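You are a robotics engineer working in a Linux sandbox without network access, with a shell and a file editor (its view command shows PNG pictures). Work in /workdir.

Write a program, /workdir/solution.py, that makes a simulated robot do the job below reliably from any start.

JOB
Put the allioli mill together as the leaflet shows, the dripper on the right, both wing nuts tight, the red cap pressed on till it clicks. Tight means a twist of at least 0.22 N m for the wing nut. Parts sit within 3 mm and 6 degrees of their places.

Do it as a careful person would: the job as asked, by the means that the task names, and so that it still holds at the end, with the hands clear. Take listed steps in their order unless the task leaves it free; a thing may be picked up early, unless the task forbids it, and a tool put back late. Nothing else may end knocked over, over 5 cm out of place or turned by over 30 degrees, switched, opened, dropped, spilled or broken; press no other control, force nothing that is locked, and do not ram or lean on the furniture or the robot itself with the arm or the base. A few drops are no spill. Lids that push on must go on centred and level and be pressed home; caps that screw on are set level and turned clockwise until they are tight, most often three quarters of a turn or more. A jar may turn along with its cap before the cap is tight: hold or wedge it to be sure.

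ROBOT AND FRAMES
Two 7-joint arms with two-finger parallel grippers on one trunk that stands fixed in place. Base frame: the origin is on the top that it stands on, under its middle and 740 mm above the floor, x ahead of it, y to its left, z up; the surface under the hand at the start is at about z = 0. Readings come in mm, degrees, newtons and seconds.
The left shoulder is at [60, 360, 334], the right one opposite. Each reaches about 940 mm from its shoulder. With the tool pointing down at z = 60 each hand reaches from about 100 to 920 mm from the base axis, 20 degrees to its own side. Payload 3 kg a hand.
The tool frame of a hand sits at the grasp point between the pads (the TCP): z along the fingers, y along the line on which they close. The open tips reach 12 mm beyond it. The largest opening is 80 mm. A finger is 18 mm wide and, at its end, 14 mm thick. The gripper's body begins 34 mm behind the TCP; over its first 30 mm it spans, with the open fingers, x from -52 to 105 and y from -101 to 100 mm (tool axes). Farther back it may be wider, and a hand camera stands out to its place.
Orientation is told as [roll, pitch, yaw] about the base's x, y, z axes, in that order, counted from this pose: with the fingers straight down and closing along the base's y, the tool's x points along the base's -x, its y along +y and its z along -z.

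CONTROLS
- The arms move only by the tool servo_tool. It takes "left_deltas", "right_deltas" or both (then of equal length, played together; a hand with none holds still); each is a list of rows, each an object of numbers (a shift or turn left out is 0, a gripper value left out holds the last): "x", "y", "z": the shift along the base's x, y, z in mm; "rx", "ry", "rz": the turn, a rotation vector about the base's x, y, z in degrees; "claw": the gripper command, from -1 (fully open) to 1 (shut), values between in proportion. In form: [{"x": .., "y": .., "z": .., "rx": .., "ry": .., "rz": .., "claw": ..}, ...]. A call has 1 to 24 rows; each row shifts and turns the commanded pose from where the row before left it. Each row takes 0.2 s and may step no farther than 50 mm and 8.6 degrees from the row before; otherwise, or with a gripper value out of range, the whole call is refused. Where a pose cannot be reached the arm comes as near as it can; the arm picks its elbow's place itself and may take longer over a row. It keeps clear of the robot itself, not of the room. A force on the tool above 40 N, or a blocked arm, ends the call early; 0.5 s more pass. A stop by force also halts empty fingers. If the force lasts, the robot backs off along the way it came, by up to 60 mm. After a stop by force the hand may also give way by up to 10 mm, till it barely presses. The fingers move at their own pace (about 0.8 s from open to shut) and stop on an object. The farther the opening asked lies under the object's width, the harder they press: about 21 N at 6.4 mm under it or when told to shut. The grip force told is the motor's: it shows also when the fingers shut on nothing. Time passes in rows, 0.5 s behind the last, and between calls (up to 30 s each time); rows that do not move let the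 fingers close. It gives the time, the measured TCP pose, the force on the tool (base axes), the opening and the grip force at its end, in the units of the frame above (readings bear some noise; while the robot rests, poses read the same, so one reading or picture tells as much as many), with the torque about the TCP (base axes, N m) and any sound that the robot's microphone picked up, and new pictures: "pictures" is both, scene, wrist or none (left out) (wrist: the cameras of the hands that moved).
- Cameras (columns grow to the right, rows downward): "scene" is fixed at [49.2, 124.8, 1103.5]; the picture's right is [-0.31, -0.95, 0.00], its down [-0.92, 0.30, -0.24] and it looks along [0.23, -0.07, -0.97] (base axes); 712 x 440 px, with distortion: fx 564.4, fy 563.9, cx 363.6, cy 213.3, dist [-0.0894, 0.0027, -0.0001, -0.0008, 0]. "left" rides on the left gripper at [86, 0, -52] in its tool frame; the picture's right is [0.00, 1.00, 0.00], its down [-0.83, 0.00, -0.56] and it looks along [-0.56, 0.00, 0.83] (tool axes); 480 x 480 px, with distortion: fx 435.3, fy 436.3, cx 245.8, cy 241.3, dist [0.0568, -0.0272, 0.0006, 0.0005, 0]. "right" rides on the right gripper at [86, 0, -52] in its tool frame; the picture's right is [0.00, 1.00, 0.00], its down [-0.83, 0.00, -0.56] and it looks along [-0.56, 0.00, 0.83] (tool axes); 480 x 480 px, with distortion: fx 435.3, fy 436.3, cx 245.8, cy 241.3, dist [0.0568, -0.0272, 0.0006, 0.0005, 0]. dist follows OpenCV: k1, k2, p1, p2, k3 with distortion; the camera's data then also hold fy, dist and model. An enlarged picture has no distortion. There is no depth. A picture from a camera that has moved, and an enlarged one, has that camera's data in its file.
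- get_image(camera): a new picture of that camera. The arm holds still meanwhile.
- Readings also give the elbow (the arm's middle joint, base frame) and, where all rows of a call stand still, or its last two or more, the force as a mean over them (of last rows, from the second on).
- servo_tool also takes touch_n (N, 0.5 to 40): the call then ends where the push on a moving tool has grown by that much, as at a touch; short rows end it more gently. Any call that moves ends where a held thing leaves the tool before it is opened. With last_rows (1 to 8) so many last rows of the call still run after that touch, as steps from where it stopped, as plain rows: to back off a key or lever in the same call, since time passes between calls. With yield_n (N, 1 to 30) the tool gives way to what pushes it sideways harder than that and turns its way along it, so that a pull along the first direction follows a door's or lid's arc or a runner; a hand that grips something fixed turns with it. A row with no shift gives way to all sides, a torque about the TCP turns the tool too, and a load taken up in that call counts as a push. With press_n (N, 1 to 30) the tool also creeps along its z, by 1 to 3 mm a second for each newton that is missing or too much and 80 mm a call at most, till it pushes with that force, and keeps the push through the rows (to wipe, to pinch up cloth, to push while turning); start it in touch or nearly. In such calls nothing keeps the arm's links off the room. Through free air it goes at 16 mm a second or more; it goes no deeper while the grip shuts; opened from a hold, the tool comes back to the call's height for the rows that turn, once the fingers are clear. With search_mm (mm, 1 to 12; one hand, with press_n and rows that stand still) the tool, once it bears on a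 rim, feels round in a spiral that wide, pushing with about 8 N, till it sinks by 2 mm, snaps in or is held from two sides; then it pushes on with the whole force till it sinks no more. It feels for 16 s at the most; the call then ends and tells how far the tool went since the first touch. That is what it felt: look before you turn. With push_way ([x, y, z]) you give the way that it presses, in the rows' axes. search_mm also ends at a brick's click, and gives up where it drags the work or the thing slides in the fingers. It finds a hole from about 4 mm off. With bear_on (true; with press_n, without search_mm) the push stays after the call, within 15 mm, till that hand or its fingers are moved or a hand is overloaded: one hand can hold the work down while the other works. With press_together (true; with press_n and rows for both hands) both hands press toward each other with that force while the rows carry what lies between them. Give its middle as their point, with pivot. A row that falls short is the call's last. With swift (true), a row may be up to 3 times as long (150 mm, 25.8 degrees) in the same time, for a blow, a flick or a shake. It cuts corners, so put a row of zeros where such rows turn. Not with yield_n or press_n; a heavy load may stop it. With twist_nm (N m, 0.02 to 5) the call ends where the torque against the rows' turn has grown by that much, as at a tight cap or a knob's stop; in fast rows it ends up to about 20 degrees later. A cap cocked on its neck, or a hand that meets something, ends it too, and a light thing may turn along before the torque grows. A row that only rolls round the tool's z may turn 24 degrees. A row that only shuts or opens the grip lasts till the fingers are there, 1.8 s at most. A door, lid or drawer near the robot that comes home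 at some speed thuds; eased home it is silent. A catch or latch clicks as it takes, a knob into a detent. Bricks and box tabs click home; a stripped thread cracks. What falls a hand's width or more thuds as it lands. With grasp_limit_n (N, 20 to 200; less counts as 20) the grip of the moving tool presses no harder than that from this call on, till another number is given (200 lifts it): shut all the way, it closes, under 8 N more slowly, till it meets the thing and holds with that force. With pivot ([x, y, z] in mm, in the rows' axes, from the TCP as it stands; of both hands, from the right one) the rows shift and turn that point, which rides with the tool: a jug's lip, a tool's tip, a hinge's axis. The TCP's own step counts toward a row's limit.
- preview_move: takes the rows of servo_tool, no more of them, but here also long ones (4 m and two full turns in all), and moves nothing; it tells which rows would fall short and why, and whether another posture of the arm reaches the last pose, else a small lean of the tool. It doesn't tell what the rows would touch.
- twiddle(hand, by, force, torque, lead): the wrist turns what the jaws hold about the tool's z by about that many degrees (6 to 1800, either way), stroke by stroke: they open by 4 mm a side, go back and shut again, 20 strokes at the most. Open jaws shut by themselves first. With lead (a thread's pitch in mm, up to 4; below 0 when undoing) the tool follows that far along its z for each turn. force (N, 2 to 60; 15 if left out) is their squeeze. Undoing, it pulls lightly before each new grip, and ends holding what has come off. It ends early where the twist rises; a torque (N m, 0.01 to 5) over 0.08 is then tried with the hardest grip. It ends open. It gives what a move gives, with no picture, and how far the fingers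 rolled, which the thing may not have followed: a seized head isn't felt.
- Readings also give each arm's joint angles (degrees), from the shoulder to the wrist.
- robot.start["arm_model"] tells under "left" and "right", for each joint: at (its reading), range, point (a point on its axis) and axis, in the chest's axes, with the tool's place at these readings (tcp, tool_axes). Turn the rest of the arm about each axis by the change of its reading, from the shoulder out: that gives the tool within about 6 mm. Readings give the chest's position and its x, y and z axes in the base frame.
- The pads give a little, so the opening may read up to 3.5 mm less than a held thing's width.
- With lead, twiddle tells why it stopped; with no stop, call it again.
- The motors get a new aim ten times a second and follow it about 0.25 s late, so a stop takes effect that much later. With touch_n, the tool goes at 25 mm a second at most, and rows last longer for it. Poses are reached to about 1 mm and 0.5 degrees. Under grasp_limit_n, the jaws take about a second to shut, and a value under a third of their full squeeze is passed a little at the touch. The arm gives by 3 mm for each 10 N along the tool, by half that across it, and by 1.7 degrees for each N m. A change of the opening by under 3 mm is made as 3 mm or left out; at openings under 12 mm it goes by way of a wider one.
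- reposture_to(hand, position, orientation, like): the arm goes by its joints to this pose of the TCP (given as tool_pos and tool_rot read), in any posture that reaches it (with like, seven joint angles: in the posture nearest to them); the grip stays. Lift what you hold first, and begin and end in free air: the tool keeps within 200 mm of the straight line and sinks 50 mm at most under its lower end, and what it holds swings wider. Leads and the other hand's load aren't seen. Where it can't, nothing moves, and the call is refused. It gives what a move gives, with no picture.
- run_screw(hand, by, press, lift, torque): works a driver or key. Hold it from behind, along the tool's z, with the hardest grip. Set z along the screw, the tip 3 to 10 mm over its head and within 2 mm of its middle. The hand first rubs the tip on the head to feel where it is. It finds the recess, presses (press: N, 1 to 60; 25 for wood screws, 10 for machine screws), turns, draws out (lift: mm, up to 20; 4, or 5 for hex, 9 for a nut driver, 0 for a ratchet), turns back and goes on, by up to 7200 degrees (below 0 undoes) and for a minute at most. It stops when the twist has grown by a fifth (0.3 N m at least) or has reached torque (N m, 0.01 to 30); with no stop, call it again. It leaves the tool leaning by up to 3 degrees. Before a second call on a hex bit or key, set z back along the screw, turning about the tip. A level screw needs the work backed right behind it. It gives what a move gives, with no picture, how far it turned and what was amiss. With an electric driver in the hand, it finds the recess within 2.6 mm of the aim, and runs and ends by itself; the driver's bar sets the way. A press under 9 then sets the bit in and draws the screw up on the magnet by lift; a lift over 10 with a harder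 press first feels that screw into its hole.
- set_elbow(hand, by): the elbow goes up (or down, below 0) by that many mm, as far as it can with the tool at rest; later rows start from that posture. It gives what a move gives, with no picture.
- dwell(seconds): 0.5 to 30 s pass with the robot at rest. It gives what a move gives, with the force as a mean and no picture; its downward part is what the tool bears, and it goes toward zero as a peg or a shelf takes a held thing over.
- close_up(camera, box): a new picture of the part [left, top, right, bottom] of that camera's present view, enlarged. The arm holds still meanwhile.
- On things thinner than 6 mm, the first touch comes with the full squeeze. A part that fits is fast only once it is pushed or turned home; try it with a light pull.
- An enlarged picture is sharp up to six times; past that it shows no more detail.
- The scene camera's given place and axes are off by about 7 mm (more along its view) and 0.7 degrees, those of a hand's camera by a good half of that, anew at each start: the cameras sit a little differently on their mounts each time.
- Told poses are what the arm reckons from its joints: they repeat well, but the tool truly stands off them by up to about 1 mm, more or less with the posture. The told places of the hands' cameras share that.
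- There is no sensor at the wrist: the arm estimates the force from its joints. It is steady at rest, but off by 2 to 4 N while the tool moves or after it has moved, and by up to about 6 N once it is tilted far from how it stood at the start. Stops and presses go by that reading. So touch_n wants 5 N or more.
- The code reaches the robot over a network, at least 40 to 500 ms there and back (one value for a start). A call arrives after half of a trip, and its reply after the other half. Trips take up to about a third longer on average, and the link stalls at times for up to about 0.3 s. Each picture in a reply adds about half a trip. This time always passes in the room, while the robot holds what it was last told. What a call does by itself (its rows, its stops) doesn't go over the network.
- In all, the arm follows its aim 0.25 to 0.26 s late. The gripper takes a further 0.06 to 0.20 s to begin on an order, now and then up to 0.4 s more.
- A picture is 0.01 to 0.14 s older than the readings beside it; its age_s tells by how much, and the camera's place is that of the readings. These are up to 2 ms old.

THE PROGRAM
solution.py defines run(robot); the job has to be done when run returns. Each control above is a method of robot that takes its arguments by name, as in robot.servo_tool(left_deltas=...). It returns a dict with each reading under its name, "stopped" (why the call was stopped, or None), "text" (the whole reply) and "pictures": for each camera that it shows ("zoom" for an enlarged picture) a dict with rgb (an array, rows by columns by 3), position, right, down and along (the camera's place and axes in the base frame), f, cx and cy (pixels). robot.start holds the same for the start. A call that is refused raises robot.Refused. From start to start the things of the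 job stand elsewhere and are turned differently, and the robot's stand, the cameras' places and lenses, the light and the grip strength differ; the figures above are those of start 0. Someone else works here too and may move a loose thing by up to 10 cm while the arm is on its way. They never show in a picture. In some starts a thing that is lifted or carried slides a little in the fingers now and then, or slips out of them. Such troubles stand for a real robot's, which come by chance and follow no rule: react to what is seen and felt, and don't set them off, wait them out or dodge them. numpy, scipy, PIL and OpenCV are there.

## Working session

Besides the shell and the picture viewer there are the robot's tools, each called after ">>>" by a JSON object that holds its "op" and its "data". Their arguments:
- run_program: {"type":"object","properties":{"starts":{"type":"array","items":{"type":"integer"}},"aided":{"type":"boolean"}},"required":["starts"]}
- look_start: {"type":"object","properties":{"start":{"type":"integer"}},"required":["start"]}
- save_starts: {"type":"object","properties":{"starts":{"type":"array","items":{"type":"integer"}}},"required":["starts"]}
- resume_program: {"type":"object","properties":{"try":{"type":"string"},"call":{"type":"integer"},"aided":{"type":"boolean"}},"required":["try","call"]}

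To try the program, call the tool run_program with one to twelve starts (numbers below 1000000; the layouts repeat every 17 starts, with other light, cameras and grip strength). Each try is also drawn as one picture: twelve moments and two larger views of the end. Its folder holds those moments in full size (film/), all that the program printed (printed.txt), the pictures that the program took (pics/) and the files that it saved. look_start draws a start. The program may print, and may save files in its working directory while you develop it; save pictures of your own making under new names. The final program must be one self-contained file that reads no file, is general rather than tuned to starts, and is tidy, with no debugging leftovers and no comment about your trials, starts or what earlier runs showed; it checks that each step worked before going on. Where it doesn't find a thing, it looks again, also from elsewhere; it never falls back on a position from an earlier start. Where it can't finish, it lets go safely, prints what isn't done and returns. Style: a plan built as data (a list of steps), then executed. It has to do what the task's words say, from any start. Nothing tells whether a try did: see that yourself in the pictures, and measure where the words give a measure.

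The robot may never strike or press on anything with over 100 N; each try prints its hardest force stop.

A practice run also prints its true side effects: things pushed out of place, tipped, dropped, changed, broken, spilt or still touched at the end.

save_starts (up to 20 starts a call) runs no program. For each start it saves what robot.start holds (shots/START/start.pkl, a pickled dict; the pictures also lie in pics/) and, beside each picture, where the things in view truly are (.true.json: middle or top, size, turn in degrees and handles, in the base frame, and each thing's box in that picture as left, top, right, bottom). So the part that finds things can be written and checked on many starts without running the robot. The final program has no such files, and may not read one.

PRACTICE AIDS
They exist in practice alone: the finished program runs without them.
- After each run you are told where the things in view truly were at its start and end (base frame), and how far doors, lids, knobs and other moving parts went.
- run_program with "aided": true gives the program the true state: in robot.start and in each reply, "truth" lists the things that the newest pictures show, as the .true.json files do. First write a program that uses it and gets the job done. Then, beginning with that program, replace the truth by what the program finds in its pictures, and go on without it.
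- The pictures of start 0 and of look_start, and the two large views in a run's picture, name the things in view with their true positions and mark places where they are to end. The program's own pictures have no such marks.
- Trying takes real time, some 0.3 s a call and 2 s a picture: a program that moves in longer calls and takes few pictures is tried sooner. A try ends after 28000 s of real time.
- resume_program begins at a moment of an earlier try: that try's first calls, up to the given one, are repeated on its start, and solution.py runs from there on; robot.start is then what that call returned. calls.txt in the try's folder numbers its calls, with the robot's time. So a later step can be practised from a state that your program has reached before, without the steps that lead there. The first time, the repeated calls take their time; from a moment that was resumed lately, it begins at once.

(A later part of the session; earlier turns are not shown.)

```bash
cd /workdir && cat src/40_vision.py
```

```text
# ------------------------------------------------------------------ vision

TABLE_TINT = np.array([0.80, 1.0, 1.19], np.float32)
# colour: (hue from, hue to, least saturation, most saturation, least brightness, most brightness)
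COLOURS = {
    'blue': (185, 235, 0.17, 1.0, 0.3, 3.0),
    'pale': (-60, 300, 0.0, 0.16, 0.8, 4.0),
    'yellow': (36, 75, 0.2, 1.0, 0.15, 4.0),
    'wood': (20, 42, 0.2, 0.62, 0.85, 4.0),
    'brown': (0, 38, 0.15, 0.75, 0.1, 0.95),
    'green': (90, 172, 0.18, 1.0, 0.1, 3.0),
    'red': (-25, 13, 0.2, 1.0, 0.3, 4.0),
}
FOUND, SURE = 0.55, 0.67  # shares of a shape's edges that have to show

Match = namedtuple('Match', 'pose support seen')


class View:
    """One picture, with the place of its camera and of the fingers that stand in its way."""

    def __init__(self, picture, mount, fingers, table=None):
        axes = np.array([picture['right'], picture['down'], picture['along']], float).T
        self.told = Pose(picture['position'], Rotation.from_matrix(axes).as_matrix())
        self.camera = self.told.nudged(mount)
        self.fingers = list(fingers)
        self.focal = np.array([picture['f'], picture.get('fy', picture['f'])], float)
        self.centre = np.array([picture['cx'], picture['cy']], float)
        self.distortion = np.array(picture.get('dist', np.zeros(5)), float)
        self.rgb = np.asarray(picture['rgb'], np.float32)
        self.size = np.array(self.rgb.shape[1::-1])
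        smooth = cv2.GaussianBlur(np.sqrt(self.rgb * 255), (0, 0), 0.8)
        self.image = 1.5 * smooth - 0.5 * smooth.mean(2, keepdims=True)  # colour counts for more than shade
        dx, dy = (cv2.Sobel(self.image, cv2.CV_32F, *order, scale=1 / 8) for order in ((1, 0), (0, 1)))
        energy = (dx * dx + dy * dy).sum(2)
        self.grain = max(2.5, 2.5 * float(np.sqrt(np.median(energy))))
        lines = np.dstack([(dx * dx - dy * dy).sum(2), 2 * (dx * dy).sum(2)])
        self.lines = lines / (energy + (2 * self.grain) ** 2)[..., None]
        self.table = self.table_colour() if table is None else table
        self.masks = {}

    def table_colour(self):
        """The table serves as the grey card."""
        colours = cv2.GaussianBlur(self.rgb, (0, 0), 0.8)[::3, ::3].reshape(-1, 3)
        red, green, blue = colours.T
        table = colours[(blue > 1.2 * red) & (blue > 1.03 * green)]
        return np.median(table, 0) if len(table) > 500 else TABLE_TINT * np.median(green)

    def pixels(self, seen):
        """Pixels of points given in the camera's axes."""
        flat = np.clip(seen[..., :2] / np.maximum(seen[..., 2:], 1.0), -1.2, 1.2)
        x, y = flat[..., 0], flat[..., 1]
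        square = x * x + y * y
        k1, k2, p1, p2, k3 = self.distortion
        gain = 1 + square * (k1 + square * (k2 + square * k3))
        bent = np.stack([x * gain + 2 * p1 * x * y + p2 * (square + 2 * x * x),
                         y * gain + p1 * (square + 2 * y * y) + 2 * p2 * x * y], -1)
        return bent * self.focal + self.centre

    def project(self, points):
        return self.pixels(self.camera.local(points))

    def field(self, height):
        """Where the picture's corners lie on a level plane."""
        corners = (np.array(list(product(*zip((0, 0), self.size)))) - self.centre) / self.focal
        rays = np.column_stack([corners, np.ones(4)]) @ self.camera.R.T
        return (self.camera.p + rays * (height - self.camera.p[2]) / np.minimum(rays[:, 2:], -0.5))[:, :2]

    def inside(self, pixels, margin=3):
        return ((pixels > margin) & (pixels < self.size - 1 - margin)).all(-1)

    def covered(self, points, blockers=()):
        """Which of the points are out of the picture or behind a finger or a blocker."""
        covered = ~self.inside(self.project(points)) | (self.camera.local(points)[:, 2] < 15)
        for shape, pose in self.fingers + list(blockers):
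            rest = np.flatnonzero(~covered)
            covered[rest] = shape.hides(pose.local(points[rest]), pose.local(self.camera.p))
        return covered

    def mask(self, colour):
        """Where the picture has that colour; 'clear': where it is free of fingers."""
        if not self.masks:
            balanced = cv2.GaussianBlur(self.rgb, (0, 0), 0.8) * (TABLE_TINT / self.table)
            hue, saturation, value = cv2.split(cv2.cvtColor(balanced, cv2.COLOR_RGB2HSV))
            hue = np.where(hue > 300, hue - 360, hue)
            for name, (h0, h1, s0, s1, v0, v1) in COLOURS.items():
                self.masks[name] = ((hue >= h0) & (hue <= h1) & (saturation >= s0) & (saturation <= s1)
                                    & (value >= v0) & (value <= v1)).astype(np.float32)
            self.masks['clear'] = np.ones(hue.shape, np.float32)
            for shape, pose in self.fingers:
                corners = self.project(pose(shape.points))
                cv2.fillConvexPoly(self.masks['clear'], cv2.convexHull(corners.astype(np.int32)), 0)
        return self.masks[colour]

    def edge_offsets(self, pixels, normals, reach):
        """For each pixel, the distance along its normal to the likeliest edge, and that edge's weight."""
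        steps = np.arange(-reach - 1, reach + 1.01, 0.5)
        sideways = normals[:, ::-1] * (-1, 1)
        spots = pixels[:, None] + steps[:, None] * normals[:, None]
        profile = sum(sample(self.image, spots + side * sideways[:, None]) for side in (-1, 0, 1)) / 3
        slope = np.linalg.norm(profile[:, 2:] - profile[:, :-2], axis=2)
        steps = steps[2:-2]
        before, here, after = slope[:, :-2], slope[:, 1:-1], slope[:, 2:]
        merit = ((here >= before) & (here > after)) * np.sqrt(here) * np.exp(-1.2 * (steps / reach) ** 2)
        best = np.arange(len(pixels)), merit.argmax(1)
        bend = np.minimum(before[best] - 2 * here[best] + after[best], -1e-6)
        weight = np.clip((here[best] - 0.6 * self.grain) / (3 * self.grain), 0, 1) * (merit[best] > 0)
        return steps[best[1]] + np.clip(0.25 * (before[best] - after[best]) / bend, -0.5, 0.5), weight

    def line_agreement(self, pixels, normals, blur):
        """For each column of pixels: how well its points lie on edges that run their way."""
        doubled = np.stack([normals[:, 0] ** 2 - normals[:, 1] ** 2, 2 * normals.prod(1)], 1).astype(np.float32)
        lines = sample(cv2.GaussianBlur(self.lines, (0, 0), blur), pixels, 0)
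        return (1 + blur) * np.einsum('ptk,pk->t', lines, doubled) / len(pixels)


def sample(image, pixels, outside=None):
    """The image's values at a table of pixels."""
    mode = dict(borderMode=cv2.BORDER_REPLICATE) if outside is None else dict(borderValue=outside)
    return cv2.remap(image, pixels.astype(np.float32), None, cv2.INTER_LINEAR, **mode)


class Sight:
    """A shape in a view; placing gives its pose in the camera's axes for a change of the unknowns."""

    def __init__(self, view, shape, placing, blockers=(), sunk=-1.0):
        self.view, self.shape, self.placing, self.blockers, self.sunk = view, shape, placing, blockers, sunk

    def trace(self, change):
        """The edge points that show, their pixels and their normals in the picture."""
        pose = self.placing(change)
        eye = pose.inverse().p
        points, tangents = self.shape.edges(eye)
        shown = points[:, 2] > self.sunk
        shown[shown] = ~self.view.covered((self.view.camera @ pose)(points[shown]), self.blockers)
        shown[shown] = ~self.shape.hides(points[shown], eye)
        points, tangents = points[shown], tangents[shown]
        pixels = self.view.pixels(pose(points))
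        along = unit(self.view.pixels(pose(points + 0.1 * tangents)) - pixels)
        return points, pixels, along[:, ::-1] * (1, -1)

    def motion(self, change, spread, points, pixels):
        """How far each point moves in the picture when an unknown changes by its spread."""
        return np.stack([(self.view.pixels(self.placing(change + 0.01 * step)(points)) - pixels) / 0.01
                         for step in np.diag(spread)[spread > 0]], 2)

    def support(self, change):
        """The share of its edge points that lie on an edge of the picture, and their number."""
        _, pixels, normals = self.trace(change)
        if len(pixels) < 8:
            return 0.0, len(pixels)
        offsets, weights = self.view.edge_offsets(pixels, normals, 3)
        return float(np.mean((np.abs(offsets) < 1.3) * np.minimum(1, 3 * weights))), len(pixels)


def rough_change(sights, spread):
    """The change that lays the most points on edges of their direction, found by ever finer random tries."""
    traces, none = [], np.zeros(len(spread))
    for sight in sights:
        points, pixels, normals = (part[::len(part) // 160 + 1] for part in sight.trace(none))
        if len(points) >= 8:
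            traces.append((sight.view, pixels, normals, sight.motion(none, spread, points, pixels)))
    chance = np.random.default_rng(0)
    best = np.zeros((1, np.count_nonzero(spread)))
    for width in (1.0, 0.5, 0.25, 0.12, 0.06):
        count = 300 * best.shape[1]
        tries = np.vstack([best, chance.choice(best, count) + width * chance.normal(size=(count, best.shape[1]))])
        merit = np.zeros(len(tries))
        for view, pixels, normals, motion in traces:
            travel = np.linalg.norm(np.einsum('pku,pk->pu', motion, normals), axis=1).mean()
            moved = pixels[:, None] + (motion @ tries.T).transpose(0, 2, 1)
            merit += view.line_agreement(moved, normals, max(0.8, 0.18 * width * travel)) * min(1, len(pixels) / 60)
        best = tries[np.argsort(-merit / (1 + 0.02 * (tries ** 2).sum(1)))[:30]]
    none[spread > 0] = best[0] * spread[spread > 0]
    return none


def align(sights, spread):
    """The change of the unknowns that lays the shapes on the pictures' edges.
    spread: how far each unknown is expected to be off."""
    spread = np.array(spread, float)
    free = spread > 0
    change = rough_change(sights, spread)
    for reach in (6, 4, 3, 2.5, 2.5):
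        slopes, offsets, weights = [], [], []
        for sight in sights:
            points, pixels, normals = sight.trace(change)
            if len(points) >= 8:
                found = sight.view.edge_offsets(pixels, normals, reach)
                slopes.append(np.einsum('pku,pk->pu', sight.motion(change, spread, points, pixels), normals))
                offsets.append(found[0])
                weights.append(found[1] * min(1.0, 60 / len(points)))
        if not slopes:
            break
        slopes, offsets, weights = np.vstack(slopes), np.concatenate(offsets), np.concatenate(weights)
        noise, step = max(0.6, reach / 4), np.zeros(free.sum())
        for _ in range(6):
            trust = weights / noise ** 2 / (1 + ((offsets - slopes @ step) / (1.3 * noise)) ** 2) ** 2
            step = np.linalg.solve(slopes.T @ (slopes * trust[:, None]) + np.eye(len(step)),
                                   slopes.T @ (trust * offsets) - change[free] / spread[free])
        change[free] += step * spread[free]
    return change


def fit(views, shape, pose, spread, blockers=(), sunk=-1.0, about=None):
    """The pose near the given one at which the shape matches the views; spread is in the axes of about."""
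    about, within = (about, about.inverse() @ pose) if about else (pose, Pose())
    sights = [Sight(view, shape, lambda change, back=view.camera.inverse(): back @ about.nudged(change) @ within,
                    blockers, sunk) for view in views]
    change = align(sights, spread)
    supports, counts = np.array([sight.support(change) for sight in sights]).T
    support = float(supports @ counts / max(counts.sum(), 40))
    return Match(about.nudged(change) @ within, support, int(counts.sum()))


def tint_share(views, colour, weight, points, pool=lambda table: table):
    """For a table of points: how far the views agree that they have (or, by the weight's sign, lack) the colour."""
    agreed, seen = 0.03, 0.05
    for view in views:
        pixels = view.project(points)
        clear, shown = sample(view.mask('clear'), pixels, 0), sample(view.mask(colour), pixels, 0)
        agreed, seen = agreed + pool(clear * (shown if weight > 0 else 1 - shown)), seen + pool(clear)
    return agreed / seen


def blend(shares, kind):
    """From 0 to 1: how well all of a kind's colours are met."""
    weights = [abs(tint[2]) for tint in kind.tints]
    return np.exp(sum(weight * np.log(share + 0.01) for weight, share in zip(weights, shares)) / sum(weights))


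def likely_places(views, kind, height):
    """Yields upright poses at that height at which the colours suit that kind of thing, the best first."""
    extent = max(np.abs(points[:, :2]).max() for _, points, _ in kind.tints) * 1.42
    cell = 2.0 if extent < 100 else 3.0 if extent < 200 else 5.0
    half = int(extent / cell) + 2
    field = np.vstack([view.field(height) for view in views])
    margin = half * cell + np.linalg.norm(kind.tints[0][1].mean(0)[:2])
    axes = (np.arange(low - margin, high + margin, cell) for low, high in zip(field.min(0), field.max(0)))
    grid = np.stack(np.meshgrid(*axes, indexing='ij'), -1)
    layers = [tint_share(views, colour, weight, np.dstack([grid, np.full(grid.shape[:2], points[0, 2] + height)]))
              for colour, points, weight in kind.tints]
    yaws = np.arange(0, kind.period, min(20.0, 200 * cell / extent)) if kind.period else [0.0]
    rows, columns = np.array(grid.shape[:2]) - 2 * half
    best, best_yaw = np.zeros((2, rows, columns), np.float32)
    for yaw in yaws:
        shares = []
        for layer, (_, points, _) in zip(layers, kind.tints):
            cells = np.round(points @ turn([0, 0, yaw]).T / cell).astype(int)[:, :2] + half
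            shares.append(sum(layer[i:i + rows, j:j + columns] for i, j in cells) / len(cells))
        merit = blend(shares, kind)
        best_yaw[merit > best] = yaw
        best = np.maximum(best, merit)
    while best.max() > 0.63:
        i, j = np.unravel_index(best.argmax(), best.shape)
        yield Pose.upright(*grid[i + half, j + half], height, best_yaw[i, j])
        cv2.circle(best, (int(j), int(i)), int(max(24, extent / 3) / cell), 0, -1)


def fit_turned(views, kind, pose, spread, *others, **options):
    """Fits from the given turn and from those that may be mistaken for it."""
    match = fit(views, kind.shape, pose, spread, *others, **options)
    for angle in (angle for angle in kind.guesses if 0 < abs(angle) < 90):
        turned = fit(views, kind.shape, pose.spun(angle), (*spread[:5], abs(angle) / 4), *others, **options)
        match = turned if turned.support > match.support + 0.03 else match
    if kind.mark and fit(views, kind.mark, match.pose.spun(180), (0.5, 0.5, 0, 0, 0, 0), *others).support > FOUND:
        return fit(views, kind.shape, match.pose.spun(180), spread, *others, **options)
    return match


def resting_spread(kind, pose, spread):
    """How far a resting thing may be off, give or take that many mm. Only one that stands level has a known height."""
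    swing = min(15.0, 60 * spread / np.abs(kind.shape.points[:, :2]).max()) if kind.period else 0
    return (spread, spread, 1, 5, 3, swing) if kind.lying or pose.tilt > 0.01 else (spread, spread, 0, 0, 0, swing)


def with_colours(match, views, kind):
    """The match, its support lowered where the colours don't suit."""
    shares = [tint_share(views, colour, weight, match.pose(points)[None], np.mean)
              for colour, points, weight in kind.tints]
    return match._replace(support=match.support * np.clip((blend(shares, kind) - 0.45) / 0.3, 0, 1))


def best_of(matches):
    return max(matches, key=lambda match: match.support)


def seek(views, kind, height=0.0, count=1, is_free=lambda pose: True):
    """The best matches of that kind of thing, resting at that height."""
    matches = []
    for pose in islice(filter(is_free, likely_places(views, kind, height)), count + 3):
        fits = (fit(views, kind.shape, pose.spun(angle), resting_spread(kind, pose, 4), sunk=kind.sunk)
                for angle in kind.guesses)
        match = best_of(with_colours(match, views, kind) for match in fits)
        if match.support > FOUND and all(match.pose.gap(other.pose)[0] > 15 for other in matches):
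            matches.append(match)
    return sorted(matches, key=lambda match: -match.support)[:count]


def seek_propped(view, kind, height, is_free=lambda pose: True):
    """Yields matches of a thing that may lean on something, at about that height.
    With so much left open a match comes easily, so it counts for a little less."""
    leans = [(0, 0)] if kind.lying else [(0, 0), (25, 0), (-25, 0), (0, 20), (0, -20)]
    for pose, lean in product(islice(filter(is_free, likely_places([view], kind, height)), 3), leans):
        pose = pose.nudged([0, 0, 0, *lean, 0])
        for size in (1.0, 1.0, 0.6, 0.3):
            match = fit_turned([view], kind, pose, size * np.array([5, 5, 8, 12, 8, 4 if kind.period else 0]))
            pose = match.pose
        match = with_colours(match, [view], kind if kind.lying else kind._replace(tints=kind.tints[:1]))
        yield match._replace(support=0.9 * match.support)


def finger_places(tool, opening):
    return [(FINGER, tool @ Pose([0, side * opening / 2, 0], turn([0, 0, 90 - 90 * side]))) for side in (-1, 1)]
```

```bash
cd /workdir && cat src/50_arm.py src/60_room.py
```

```text
# -------------------------------------------------------------------- arms

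class Trouble(Exception):
    """Something did not come off as it should."""


def rows_through(poses):
    """The servo rows that lead from the first pose through the others."""
    return [dict(zip(('x', 'y', 'z', 'rx', 'ry', 'rz'), map(float, (*(b.p - a.p), *turn_vector(b.R @ a.R.T)))))
            for a, b in zip(poses, poses[1:])]


def claw_row(width):
    return {'claw': float(np.clip(1 - width / 40, -1, 1))}


def hand_yaw(tool):
    return heading(tool.R[:, 1]) - 90


class Hand:
    """One arm with its gripper and its camera."""
    ROWS = 24
    EASY_POSTURE = [0, -20, 0, 125, 0, 105, 0]

    def __init__(self, robot, name):
        self.robot, self.name = robot, name
        self.side = 1 if name == 'left' else -1
        chest = Pose(robot.start['chest position'], np.transpose(robot.start['chest axes']))
        self.shoulder = chest(robot.start['arm_model'][name]['point'][0])
        self.mount = np.zeros(6)
        self.home = self.berth = self.mill = self.load = self.grasp = self.grip = None
        self.clicked = False
        self.note(robot.start)
        self.aim = self.pose

    def note(self, reply):
        axes = Rotation.from_euler('xyz', reply[self.name + '_tool_rot'], degrees=True).as_matrix()
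        self.pose = Pose(reply[self.name + '_tool_pos'], axes @ TOOL_DOWN)
        self.opening = reply[self.name + '_opening']
        self.elbow = np.array(reply[self.name + '_elbow'])
        self.clicked |= bool(re.search('heard:.*(snap|click)', reply['text']))
        self.reply = reply

    def has_grip(self):
        """Whether the opening fits the thing that the fingers are meant to hold."""
        pinch = self.grasp.pinch
        return max(2.0, pinch.width - pinch.give) < self.opening < pinch.width + 4

    def wrist_turn(self, tool):
        """The hand's yaw against the arm's plane, counted from the middle of the wrist's range."""
        return wrap(hand_yaw(tool) - heading(tool.p - self.shoulder) + 45 * self.side)

    def glide(self, start, goal, step, swing):
        """Poses on the way to the goal, turning the way round that the wrist allows."""
        spin = (self.wrist_turn(goal) - self.wrist_turn(start)
                + wrap(heading(goal.p - self.shoulder) - heading(start.p - self.shoulder)))
        if start.gap(goal)[1] < 20:
            spin = wrap(spin)
        rest = turn_vector((turn(spin * UP) @ start.R).T @ goal.R)
        count = int(max(start.gap(goal)[0] / step, np.linalg.norm([spin, *rest]) / swing)) + 1
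        return [Pose(start.p + share * (goal.p - start.p), turn(share * spin * UP) @ start.R @ turn(share * rest))
                for share in np.arange(1, count + 1) / count]

    def way(self, goals, step, swing):
        poses = [self.aim]
        for goal in goals:
            poses += self.glide(poses[-1], goal, step, swing)
        return poses

    def can_reach(self, *goals):
        rows = rows_through(self.way(goals, 300, 60))
        return 'fall short' not in self.robot.preview_move(**{self.name + '_deltas': rows})['text']

    def play(self, rows, goal, **options):
        """Plays rows that end at the goal; tells why they were stopped, if they were.
        The aim is where the motors are reckoned to be sent: the hand stands a little off it, by chance."""
        for first in range(0, len(rows), self.ROWS):
            self.note(self.robot.servo_tool(**{self.name + '_deltas': rows[first:first + self.ROWS]}, **options))
            if self.reply['stopped']:
                break
        miss, angle = self.pose.gap(goal)
        self.aim = goal.towards(self.pose, 1.0 if self.reply['stopped'] or miss > 2 or angle > 2 else 0.3)
        return self.reply['stopped']

    def move(self, *goals, step=45.0):
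        """Goes through the goals in free air."""
        stopped = self.play(rows_through(self.way(goals, step, 8.0)), goals[-1])
        if stopped:
            raise Trouble('the %s hand was stopped: %s' % (self.name, stopped))
        if self.pose.gap(goals[-1])[0] > 12:
            raise Trouble('the %s hand did not get there' % self.name)

    def feel(self, goal, step, force=8.0):
        """Goes slowly to the goal; tells whether it touched something first."""
        return bool(self.play(rows_through(self.way([goal], step, 3.0)), goal, touch_n=force))

    def settle(self, goal):
        """Works off what is left of the way to a near goal."""
        for _ in range(3):
            miss, angle = self.pose.gap(goal)
            if miss < 0.6 and angle < 0.5:
                break
            self.move(goal, step=10.0)

    def press(self, force, seconds, **options):
        """Pushes straight down with that force."""
        return self.play([{'z': 0.0}] * round(seconds / 0.2), self.aim, press_n=force, push_way=[0, 0, -1], **options)

    def open_to(self, width):
        self.play([claw_row(width)], self.aim)

    def roll(self, width, goal, step, **options):
        """Sets the opening, then turns to the goal; tells why it was stopped, if it was."""
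        return self.play([claw_row(width)] + rows_through(self.way([goal], 5.0, step)), goal, **options)

    def twist(self):
        """The torque that works against a clockwise turn."""
        return self.reply[self.name + '_moment'][2]

    def view(self, picture, table=None):
        return View(picture, self.mount, finger_places(self.pose, self.opening), table)

    def look(self):
        return self.view(self.robot.get_image(camera=self.name)['pictures'][self.name])

    def look_closely(self, view, points):
        """An enlarged picture of the part of the view in which the points lie."""
        pixels = np.clip(view.project(points), 0, view.size - 1)
        half = np.clip(np.ptp(pixels, axis=0).max() / 2 + 14, 60, view.size.min() / 2 - 1)
        middle = np.clip((pixels.min(0) + pixels.max(0)) / 2, half, view.size - half)
        box = [int(edge) for edge in (*(middle - half), *(middle + half))]
        return self.view(self.robot.close_up(camera=self.name, box=box)['pictures']['zoom'], view.table)

    def elbow_swing(self):
        """How far the elbow stands beside the plane through shoulder and hand."""
        return abs(np.cross(unit((self.pose.p - self.shoulder) * (1, 1, 0)), self.elbow - self.shoulder)[2])

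    def raise_elbow(self):
        self.note(self.robot.set_elbow(hand=self.name, by=400))

    def straighten(self):
        """High in free air: undoes the twist that the upper arm has gathered."""
        if abs(self.reply[self.name + '_joint angles'][2]) > 35:
            self.note(self.robot.reposture_to(hand=self.name, position=self.reply[self.name + '_tool_pos'],
                                              orientation=self.reply[self.name + '_tool_rot'], like=self.EASY_POSTURE))
            self.aim = self.pose


# ------------------------------------------------------ room and clearance

SAFE_HEIGHT = 300.0
HOVER = 60.0
PASSING_ROOM, LEAST_ROOM = 20.0, 2.0


def face(xs, ys, z, pitch=8.0):
    return dots(*(np.linspace(*ends, int(np.ptp(ends) / pitch) + 2) for ends in (xs, ys)), z)


def shell(half_x, half_y, zs, x=0.0):
    """Points round the sides of a box."""
    xs = x - half_x, x + half_x
    return np.vstack([face(*sides, z) for z in zs for sides in (
        (xs, (-half_y, -half_y)), (xs, (half_y, half_y)), (xs[:1] * 2, (-half_y, half_y)),
        (xs[1:] * 2, (-half_y, half_y)))])


# The gripper's body, its plug box, the camera on its bracket and the wrist, in the tool's axes.
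HAND_POINTS = np.unique(np.vstack([
    face((-21, 21), (-100, 100), -34), shell(25, 102, [-46]), shell(29, 102, [-60]),
    shell(33, 103, range(-76, -150, -18)),
    face((-52, -28), (-20, 20), -51), shell(12, 20, (-70, -96), -40),
    face((72, 116), (-22, 22), -60), face((32, 116), (-22, 22), -86),
    *[hoop([47], z) for z in range(-100, -300, -32)]]), axis=0)
BALL_POINTS = np.vstack([hoop([66 * np.cos(angle)], 66 * np.sin(angle))[::3] for angle in (-1.3, -0.9, -0.45, 0)])
# The forearm as a row of balls: how far back from the wrist, and how far towards the robot's middle.
FOREARM = np.array([(0, 0), (0, 38), (0, 76), (60, 72), (120, 60), (180, 30), (240, 5)])
UPPER_ARM_LENGTH, FOREARM_LENGTH = 327.0, 393.0


def finger_points(opening):
    finger = np.vstack([face((-9, 9), (0, 14), 12, 5), face((-9, 9), (14, 14), -8, 5),
                        face((-10, 10), (27, 27), -26, 5)]) + (0, opening / 2, 0)
    return np.vstack([finger, finger * (1, -1, 1)])


def wrist_centre(hand, tool):
    """Where the forearm ends."""
    on_axis, axis = tool([0, 0, -207]), tool.R[:, 2]
    return on_axis - 88 * unit(np.cross(axis, np.cross((on_axis - hand.shoulder) * (1, 1, 0), axis)))


def forearm_points(hand, tool):
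    """Points under the forearm, the elbow being up."""
    reach = wrist_centre(hand, tool) - hand.shoulder
    span, along, axis = np.linalg.norm(reach), unit(reach), tool.R[:, 2]
    cosine = (FOREARM_LENGTH ** 2 + span ** 2 - UPPER_ARM_LENGTH ** 2) / (2 * FOREARM_LENGTH * span)
    bend = np.arccos(np.clip(cosine, -1, 1)) + np.radians(12)
    ahead = np.cos(bend) * along - np.sin(bend) * unit(UP - along[2] * along)
    left = unit(np.cross(ahead + 0.3 * unit(reach * (1, 1, 0)), axis))
    left = left if left @ np.cross(UP, along) > 0 else -left
    wrist = tool([0, 0, -207]) - 88 * np.cross(axis, left)
    return np.vstack([centre + BALL_POINTS for centre in wrist - FOREARM @ np.array([ahead, hand.side * left])])


def body_points(hand, tool):
    return np.vstack([tool(HAND_POINTS), forearm_points(hand, tool)])


def bulk_points(kind):
    """Points on the undersides of a thing's bulk."""
    return np.vstack([hoop([solid.radius, solid.radius / 2], solid.bottom, solid[:2]) if isinstance(solid, Drum)
                      else face((-solid.half[0], solid.half[0]), (-solid.half[1], solid.half[1]), -solid.half[2])
                      + solid.middle for solid in kind.bulk])


class Thing:
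    """A thing in the room, where it was last seen or put; seat: where it was last meant to go."""

    def __init__(self, kind, pose, loose=False):
        self.loose, self.lost, self.seat, self.failed_tools = loose, False, None, []
        self.become(kind, pose)

    def become(self, kind, pose):
        self.kind, self.pose = kind, pose
        extents = np.array([(np.hypot(solid.x, solid.y) + solid.radius, solid.top) if isinstance(solid, Drum) else
                            (np.hypot(*np.add(np.abs(solid.middle), solid.half)[:2]),
                             solid.middle[2] + (solid.half[1] if solid.slope else solid.half[2]))
                            for solid in kind.bulk])
        self.radius, self.height = extents.max(0)

    def near(self, points, reach):
        """Those of the points that may lie within reach of this thing."""
        points = points[points[:, 2] < self.pose.p[2] + self.height + reach]
        return points[((points[:, :2] - self.pose.p[:2]) ** 2).sum(1) < (self.radius + reach) ** 2]

    def distance(self, points):
        """From the nearest of the points to this thing's bulk, which counts as reaching down to the table."""
        local = self.pose.local(points)
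        nearest = np.inf
        for solid in self.kind.bulk:
            if isinstance(solid, Drum):
                beyond = np.stack([np.hypot(local[:, 0] - solid.x, local[:, 1] - solid.y) - solid.radius,
                                   local[:, 2] - solid.top])
            else:
                x, y, z = ((local - solid.middle) @ turn([solid.slope, 0, 0])).T
                beyond = np.stack([abs(x), abs(y), z]) - np.array(solid.half)[:, None]
            gaps = np.sqrt((np.maximum(beyond, 0) ** 2).sum(0)) + np.minimum(beyond.max(0), 0)
            nearest = gaps.min(initial=nearest)
        return nearest


class Grasp(namedtuple('Grasp', 'thing hand pinch yaw lean side offset', defaults=(0, 0, 1, 0.0))):
    """A way for a hand to take a thing. offset: of the hand's middle, along the line on which it closes."""

    def tool_at(self, pose):
        """The tool's pose, for the thing at that pose."""
        pinch, yaw = self.pinch, self.yaw + (pose.yaw if self.pinch.yaws else 0)
        tips = 12 * np.cos(np.radians(self.lean)) + 11 * abs(np.sin(np.radians(self.lean)))
        point = pose([*pinch.at, max(pinch.height, pinch.floor + tips)])
        point[2] = max(point[2], 1.5 + tips)
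        return Pose(point + (self.side * pinch.rim + self.offset) * direction(yaw + 90),
                    turn(-self.side * pinch.slant * direction(yaw)) @ tool_axes(yaw, self.lean))

    @property
    def tool(self):
        return self.tool_at(self.thing.pose)

    @property
    def opening(self):
        return min(80.0, self.pinch.width + 2 * (self.pinch.margin + abs(self.offset)))


class Room:
    """The things on the table and the room that they leave to the hands."""

    def __init__(self, hands):
        self.things = [Thing(ARM_FOOT, Pose(hand.shoulder * (1, 1, 0))) for hand in hands] + [Thing(MAST, Pose())]

    def add(self, kind, pose, loose=False):
        self.things.append(Thing(kind, pose, loose))
        return self.things[-1]

    def all(self, kind):
        return [thing for thing in self.things if thing.kind.name == kind.name]

    def clearance(self, points, skip=(), enough=25.0):
        for thing in self.things:
            near = () if thing in skip else thing.near(points, max(enough, 0.0))
            if len(near):
                enough = min(enough, thing.distance(near))
        return enough

    def blockers(self, around, skip=()):
        """Shapes near a point that may hide something there."""
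        return [(thing.kind.shape, thing.pose) for thing in self.things
                if thing.kind.shape and thing not in skip and thing.distance(around[None]) < 130]

    def hand_room(self, hand, tool, opening, touching):
        """How much room a hand has at a pose and on its way there; the fingers may come close to some things."""
        room = 25.0
        for pose in (backed_off(tool, back) for back in (0, 25, HOVER)):
            body = body_points(hand, pose)
            room = self.clearance(body, [hand.load], min(room, body[:, 2].min()))
            room = self.clearance(pose(finger_points(opening)), touching, room - 3) + 3
            if room < LEAST_ROOM:
                break
        return room

    def is_open(self, hand, start, goal, room=PASSING_ROOM):
        """Whether the hand and its load keep that much room to everything between two poses, and clear the table."""
        carried = finger_points(hand.opening)
        if hand.load:
            carried = np.vstack([carried, hand.grip(bulk_points(hand.load.kind))])
        sweep = (np.vstack([body_points(hand, pose), pose(carried)])
                 for pose in [start] + hand.glide(start, goal, 10 + room, 15.0))
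        return all(points[:, 2].min() > room / 3 and self.clearance(points, [hand.load]) > room for points in sweep)

    def arches(self, hand, start, goal):
        """Yields waypoints that lead up, over whatever is in between and down to the goal, the lowest first."""
        heights = np.arange(min(start.p[2], goal.p[2]), SAFE_HEIGHT + 100, 20.0)
        for height, room in [(height, PASSING_ROOM) for height in heights] + [(SAFE_HEIGHT + 40, LEAST_ROOM)]:
            tops = [pose.raised(max(0.0, height - pose.p[2])) for pose in (start, goal)]
            if self.is_open(hand, *tops, room):
                yield [start, *tops, goal]

    def route(self, hand, goal, then=()):
        """Waypoints to the goal that the arm can follow, or None. A leaning hand may have to back out first."""
        starts, back = [hand.aim], backed_off(hand.aim, HOVER)
        if hand.load and hand.grasp.lean and self.is_open(hand, hand.aim, back, 0.5):
            starts.append(back)
        for start in starts:
            for waypoints in islice(self.arches(hand, start, goal), 2):
                if hand.can_reach(*waypoints, *then):
                    return waypoints
        return None


def backed_off(tool, distance):
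    return tool.nudged([0, 0, -distance, 0, 0, 0])


def strain(hand, tool):
    """How awkward it is for an arm to go up and down at a pose: 0 when easy, above 1 when hardly possible."""
    span = np.hypot(*(wrist_centre(hand, tool) - hand.shoulder)[:2])
    across = -hand.side * (tool.p[1] - hand.shoulder[1])
    return (max(0.0, 245 - span) / 17 + max(0.0, span - 620) / 60 + max(0.0, across - 450) / 250
            + max(0.0, abs(hand.wrist_turn(tool)) - 120) / 30)


def crowding(room):
    return np.inf if room < LEAST_ROOM else max(0.0, 20 - room) / 12 + max(0.0, 7 - room) / 2


def cheapest(offers, surcharge):
    """Yields (cost, option), the cheapest first; an offer's surcharge is worked out only once it matters."""
    priced = []
    for index, (cost, option) in enumerate(sorted(offers, key=lambda offer: offer[0]) + [(np.inf, None)]):
        while priced and priced[0][0] < cost:
            yield heapq.heappop(priced)[::2]
        if option is not None:
            heapq.heappush(priced, (cost + surcharge(option), index, option))
```

```bash
cd /workdir && sed -n 1,320p src/70_skills.py
```

```text
# ------------------------------------------------------------------ skills

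CAMERA_AT, CAMERA_ALONG = np.array([86.0, 0.0, -52.0]), np.array([-0.56, 0.0, 0.83])
DOWNWARD_LEAN = 34.0
OVERVIEW_HEIGHT = 410.0
LIFT, LOOK_GAP = 12.0, 14.0
ATTEMPTS = 10
NUT_FREE, NUT_DRIVE = 52.0, 21.0  # openings: clear of the wings, and just clear of the boss
WING_LAG = 40.0                   # how far the wings trail the fingers that drive them
NUT_STOP, NUT_TIGHT = 0.45, 0.55  # N m as read; the arm's reading may be 0.2 N m too high
CRANK_PLAY = 5.0


def looking_at(point, yaw, lean, distance):
    """The tool's pose that has the hand camera look at the point."""
    axes = tool_axes(yaw, lean)
    return Pose(point - axes @ (CAMERA_AT + distance * CAMERA_ALONG), axes)


def serves(grasp, fitting_hand):
    """Whether the thing can be fitted or turned up in that grasp, without being put down first."""
    kind = grasp.thing.kind
    return grasp.lean in grasp.pinch.leans and bool(grasp.hand is fitting_hand or kind.lying or kind.sunk > 0)


class Fitter:
    """Finds the parts, fetches them and fits them, keeping track of where everything is."""

    def __init__(self, robot):
        self.mishaps = Trouble, robot.Refused
        self.hands = {name: Hand(robot, name) for name in ('left', 'right')}
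        self.room = Room(self.hands.values())
        self.base = None
        self.fitted = {}

    # ---- finding things

    def survey(self):
        """Finds the mill's base, calibrates both hand cameras on it and maps the table."""
        for hand in self.hands.values():
            hand.home = Pose([380, 320 * hand.side, OVERVIEW_HEIGHT], tool_axes(0, DOWNWARD_LEAN))
            hand.berth = hand.home.shifted((-40, 190 * hand.side, 40))
            hand.move(hand.pose.raised(max(0.0, OVERVIEW_HEIGHT - hand.pose.p[2])), hand.home)
        self.find_base()
        middles, sides = [], []
        for hand in self.hands.values():
            self.calibrate(hand)
            hand.move(Pose(self.base.pose.p + (40, 0, OVERVIEW_HEIGHT), tool_axes(0, 20)))
            middles.append(hand.look())
            hand.home = Pose(self.base.pose.p + (80, 300 * hand.side, OVERVIEW_HEIGHT), hand.home.R)
            self.retire(hand, hand.home)
            sides.append(hand.look())
        self.discover(LEAFLET, middles[-1:])
        further = ([self.look_from(*lookout)] for lookout in self.lookouts(self.base.pose.p))
        for views in chain([sides, middles], zip(middles + sides), further):
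            if self.take_stock(views):
                break

    def take_stock(self, views):
        """Adds to the map what the views show; tells whether nothing is missing any more."""
        for kind in STOCK:
            self.discover(kind, views)
        return all(len(self.room.all(kind)) == kind.count for kind in STOCK)

    def find_base(self):
        hand = self.hands['left']
        for x, y in ((360, 30), (360, 200), (360, -120), (480, 30)):
            hand.move(Pose([x, y, OVERVIEW_HEIGHT], hand.home.R))
            for match in seek([hand.look()], BASE):
                self.base = self.room.add(BASE, Pose.upright(*match.pose.p, wrap(match.pose.yaw + 90, 180) - 90))
                return
        raise Trouble("the mill's base was not found")

    def calibrate(self, hand):
        """Finds how the camera sits on the hand, and where the base stands as this arm reckons."""
        base = self.base.pose
        views = []
        for yaw, lean, distance in ((20, 15, 290), (-45, 30, 260), (-90, 0, 280), (-135, -10, 320), (-180, 10, 280)):
            hand.move(looking_at(base([0, 0, 60]), yaw * hand.side, lean, distance))
            views.append(hand.look())

        def standing(change):
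            return base.nudged([*change[6:9], 0, 0, change[9]])

        sights = [Sight(view, BASE.shape, lambda change, told=view.told:
                        told.nudged(change[:6]).inverse() @ standing(change), sunk=BASE.sunk) for view in views]
        change = align(sights, (4, 4, 8, 0.5, 0.5, 0.5, 6, 6, 0.5, 1))
        if np.median([sight.support(change)[0] for sight in sights]) < FOUND:
            raise Trouble('the %s camera does not show the base clearly' % hand.name)
        hand.mount = change[:6]
        hand.mill = self.base.pose = standing(change)

    def vacancy(self, kind):
        """A test for poses at which a thing of that kind would rest on something and not inside anything."""
        others = [thing for thing in self.room.things
                  if not thing.lost and not (kind.rest and thing.kind in (HOLDER, BRIDGE_REST))]

        def is_free(pose):
            foot = pose(kind.tints[0][1].mean(0) * (1, 1, 0))[None]
            borne = any(thing.distance(foot) < 1.5 for thing in others if not thing.loose)
            return (borne or pose.p[2] in (0, kind.rest)) and all(thing.distance(foot + 5 * UP) > 3 for thing in others)

        return is_free

    def discover(self, kind, views):
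        """Looks for things of that kind that are not on the map yet."""
        missing = kind.count - len(self.room.all(kind))
        if not missing:
            return
        for match in seek(views, kind, kind.rest, missing, self.vacancy(kind)):
            self.room.add(kind, match.pose, loose=bool(kind.pinches))
            if kind is BRIDGE:
                self.room.add(BRIDGE_REST, match.pose.raised(-BRIDGE.rest))
            if kind in (BEATER, DRIPPER) and self.room.all(BEATER) and self.room.all(DRIPPER):
                self.add_holder(*self.room.all(BEATER), *self.room.all(DRIPPER))

    def add_holder(self, beater, dripper):
        """The holder stands under these two. The beater's turn hardly shows from afar; it hangs in line with it."""
        beater.pose = Pose.upright(*beater.pose.p, heading(beater.pose.p - dripper.pose.p))
        self.room.add(HOLDER, beater.pose @ Pose([-BEATER_SOCKET, 0, -BEATER.rest]))

    def relocate(self, thing, view, spread, close_by=False):
        """Updates a resting thing's place from the view; tells whether it is there."""
        kind = thing.kind if close_by else thing.kind._replace(guesses=())
        match = fit_turned([view], kind, thing.pose, resting_spread(kind, thing.pose, spread),
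                           self.room.blockers(thing.pose.p, [thing]), kind.sunk)
        if match.support > FOUND:
            thing.pose = match.pose
        return match.support > FOUND

    def identify(self, thing, view):
        """The (kind, match) that may show a lost thing, however it lies and whatever it lies on, the best first."""
        part = part_of(thing.kind)
        kinds = [lying(part, *attitude) for attitude in part.falls.attitudes] if part.falls else []
        cases = list(product(kinds + [part] * (part.sunk < 0), (0, BASE_TOP, BRIDGE_TOP)))
        if part.rest or not cases:
            cases.append((part, part.rest))
        found = [(kind, match) for kind, height in cases
                 for match in seek([view], kind, height, is_free=self.vacancy(kind))]
        if kinds:
            found += [(kinds[0], match) for match in seek_propped(view, kinds[0], 0, self.vacancy(kinds[0]))
                      if match.pose.tilt > 4]
        else:
            found += [(propped(part, match.pose), match) for match in seek_propped(view, part, BASE_TOP)]
        if thing.seat:
            match = fit_turned([view], part, thing.seat, (6, 6, 4, 6, 6, 8 if part.period else 0),
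                               self.room.blockers(thing.seat.p, [thing]), part.sunk)
            found.append((part, with_colours(match, [view], part._replace(tints=part.tints[:1]))))
        found = [(kind, match) for kind, match in found
                 if match.support > FOUND and view.covered(match.pose(kind.shape.points)).mean() < 0.7]
        return sorted(found, key=lambda case: -case[1].support)

    def search(self, thing, hand, view):
        """Looks for a lost thing in the view, and makes sure of it in an enlarged picture."""
        thing.lost, tried = True, []
        for kind, match in self.identify(thing, view):
            points = match.pose(kind.shape.points)
            middle = view.project(points.mean(0))
            if len(tried) < 3 and all(np.linalg.norm(middle - other) > 30 for other in tried):
                tried.append(middle)
                for kind, match in self.identify(thing, hand.look_closely(view, points))[:1]:
                    if match.support > SURE:
                        # The beater's square looks the same every quarter turn: the nearest to its last turn holds.
                        quarters = round(wrap(thing.pose.yaw - match.pose.yaw) / 90) if kind is BEATER else 0
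                        thing.become(kind, match.pose.spun(90 * quarters))
                        thing.lost = False
                        return

    def refresh(self, hand, view):
        """Follows the things in view that have moved."""
        for thing in [thing for thing in self.room.things if thing.loose]:
            spots, blockers = thing.pose(thing.kind.tints[0][1]), self.room.blockers(thing.pose.p, [thing])
            if not thing.lost and view.covered(spots, blockers).mean() < 0.3:
                thing.lost = not self.relocate(thing, view, 3)
        for thing in [thing for thing in self.room.things if thing.lost]:
            self.search(thing, hand, view)

    def lookouts(self, near):
        """Hands and their poses that overlook the whole table between them, those near a point first."""
        return sorted(((hand, hand.home.shifted((x, y * hand.side, 0)))
                       for hand, x, y in product(self.hands.values(), (-60, 80), (120, -80, -260))),
                      key=lambda lookout: np.linalg.norm(lookout[1](CAMERA_AT) - near))

    def look_from(self, hand, lookout):
        self.work_with(hand)
        self.retire(hand, lookout)
        hand.open_to(80)
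        return hand.look()

    def locate(self, kind, fitting_hand):
        """The loose things of that kind. Looks from home and, while any is missing, from other places."""
        near = next((thing.pose.p for thing in self.room.all(kind) if thing.lost), fitting_hand.home.p)
        for hand, lookout in [(fitting_hand, fitting_hand.home)] + self.lookouts(near):
            view = self.look_from(hand, lookout)
            self.refresh(hand, view)
            self.discover(kind, [view])
            things = [thing for thing in self.room.all(kind) if thing.loose and not thing.lost]
            if things and not any(thing.lost for thing in self.room.all(kind)):
                break
        if not things:
            raise Trouble('the %s was not found' % kind.name)
        return things

    # ---- keeping the arms out of each other's way

    def retire(self, hand, goal):
        """Sends the empty hand to a pose high above the table."""
        if hand.aim.gap(goal)[0] > 5:
            rise = hand.aim.raised(max(0.0, SAFE_HEIGHT - hand.aim.p[2]))
            hand.move(*(self.room.route(hand, goal) or (rise, goal)))
            hand.straighten()

    def park(self, hand):
        self.retire(hand, hand.berth)

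    def work_with(self, hand):
        """Has the other hand wait aside, and takes the base's place as this one reckons it."""
        for other in self.hands.values():
            if other is not hand:
                self.park(other)
        self.base.pose = hand.mill

    def unfold(self, hand):
        """Where the arm has had to swing its elbow aside: moves away from the shoulder and raises it again."""
        if hand.elbow_swing() > 100:
            out = hand.shoulder + 380 * unit((hand.aim.p - hand.shoulder) * (1, 1, 0))
            route = self.room.route(hand, Pose([out[0], out[1], SAFE_HEIGHT], hand.aim.R))
            if route:
                hand.move(*route, step=30.0)
                hand.raise_elbow()

    # ---- fetching

    def grasps(self, thing, fitting_hand):
        """Yields (cost, way to take the thing), the best first.
        A light thing may be taken off the hand's middle: the closing finger rakes it in."""
        offers, detour = [], 3 if thing.kind.lying else 2
        for hand, (rank, pinch) in product(self.hands.values(), enumerate(thing.kind.pinches)):
            for yaw, lean, side in product(pinch.yaws or range(0, 360, 15), LEANS, (1, -1) if pinch.rim else (1,)):
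                grasp = Grasp(thing, hand, pinch, yaw, lean, side)
                tool = grasp.tool
                cost = (2 * strain(hand, tool) + abs(lean) / 40 + abs(hand.wrist_turn(tool)) / 900
                        + 1.2 * rank / max(8, len(thing.kind.pinches))
                        + 0.8 * (hand is not fitting_hand) + detour * (not serves(grasp, fitting_hand))
                        + 8 * bool(pinch.rim) * abs(direction(yaw + 90) @ thing.pose.R[:, 2])
                        + sum(np.less(tool.gap(failed), (30, 20)).all() for failed in thing.failed_tools))
                for offset in np.array([0, -1, 1, -0.5, 0.5]) * pinch.rake if pinch.rake else (0,):
                    offers.append((cost + (1.5 + abs(offset) / 30) * bool(offset), grasp._replace(offset=offset)))
        return cheapest([offer for offer in offers if offer[0] < 10],
                        lambda grasp: crowding(self.room.hand_room(grasp.hand, grasp.tool, grasp.opening, [thing])))

    def approach(self, things, fitting_hand):
        """Brings the best suited hand above the handiest of the things; returns its grasp."""
        offers = heapq.merge(*(self.grasps(thing, fitting_hand) for thing in things), key=lambda offer: offer[0])
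        for _, grasp in islice(offers, 80):
            hand, tool = grasp.hand, grasp.tool
            self.work_with(hand)
            inward = 3 * unit((hand.shoulder - tool.p) * (1, 1, 0))
            route = self.room.route(hand, backed_off(tool, HOVER), then=[tool.shifted(inward), tool.raised(LIFT)])
            if route:
                hand.grasp = grasp
                hand.open_to(grasp.opening)
                hand.move(*route)
                return grasp
        raise Trouble('the %s is out of reach' % things[0].kind.name)

    def hover(self, things, fitting_hand):
        """Approaches one of the things until a look from close by bears the grasp out; returns that grasp."""
        for _ in range(4):
            grasp = self.approach(things, fitting_hand)
            thing, planned, view = grasp.thing, grasp.tool, grasp.hand.look()
            if not self.relocate(thing, view, 3, close_by=True):
                thing.failed_tools.append(planned)
                self.search(thing, grasp.hand, view)
            elif np.less(planned.gap(grasp.tool), (3.5, 5)).all():
                return grasp
            if thing.lost:
                break
        raise Trouble('the %s is not where it was' % thing.kind.name)

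    def pick(self, grasp):
        """Takes the thing under the hand and lifts it a little."""
        thing, hand, pinch = grasp[:3]
        thing.failed_tools.append(grasp.tool)
        thing.lost = True
        hand.feel(backed_off(grasp.tool, 40), 5.0)
        if hand.feel(grasp.tool, 5.0) and hand.pose.gap(grasp.tool)[0] > 2.5:
            raise Trouble('the fingers met something beside the %s' % thing.kind.name)
        self.relocate(thing, hand.look(), 1)
        hand.settle(grasp.tool)
        hand.open_to(0)
        if not hand.has_grip():
            raise Trouble('the %s is not between the fingers' % thing.kind.name)
        thing.failed_tools.pop()
        thing.lost = False
        if not pinch.leans:
            lowest = thing.pose(thing.kind.shape.points)[:, 2].min()
            thing.pose = Pose.upright(*thing.pose.p[:2], lowest, thing.pose.yaw)
        hand.load, hand.grasp, hand.grip = thing, grasp._replace(offset=0.0), hand.pose.inverse() @ thing.pose
        if not pinch.rim:
            hand.grip.p[1] -= hand.grip([*pinch.at, pinch.height])[1]
        hand.move(hand.aim.raised(LIFT), step=6.0)

    def turn_up(self, hand):
        """Reckons the fallen part in the hand as turned up, as far as the hand can lean the other way.
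        One that cannot stand on the table is turned right up and fitted in the same grasp."""
        thing, grasp = hand.load, hand.grasp
        part, attitude, tilt, spin = thing.kind.lying
        direct = part.sunk > 0 and tilt < 120
        reach = tilt if direct else max(abs(grasp.lean - lean) for lean in LOW_LEANS)
        swings = [tilt] + [tilt - lower for lower, _ in part.falls.attitudes if lower < tilt]
        swing = max((swing for swing in swings if swing <= reach), default=reach)
        lean = grasp.lean - np.sign(grasp.lean) * swing
        thing.become(part if swing == tilt else lying(part, tilt - swing, spin), thing.pose)
        upright = hand.grip.spun(grasp.yaw - 180 * (grasp.lean < 0)) @ attitude
        hand.grip = upright @ thing.kind.lying.pose.inverse() if thing.kind.lying else upright
        hand.grasp = grasp._replace(lean=lean, pinch=grasp.pinch._replace(leans=(lean,) * direct))
```

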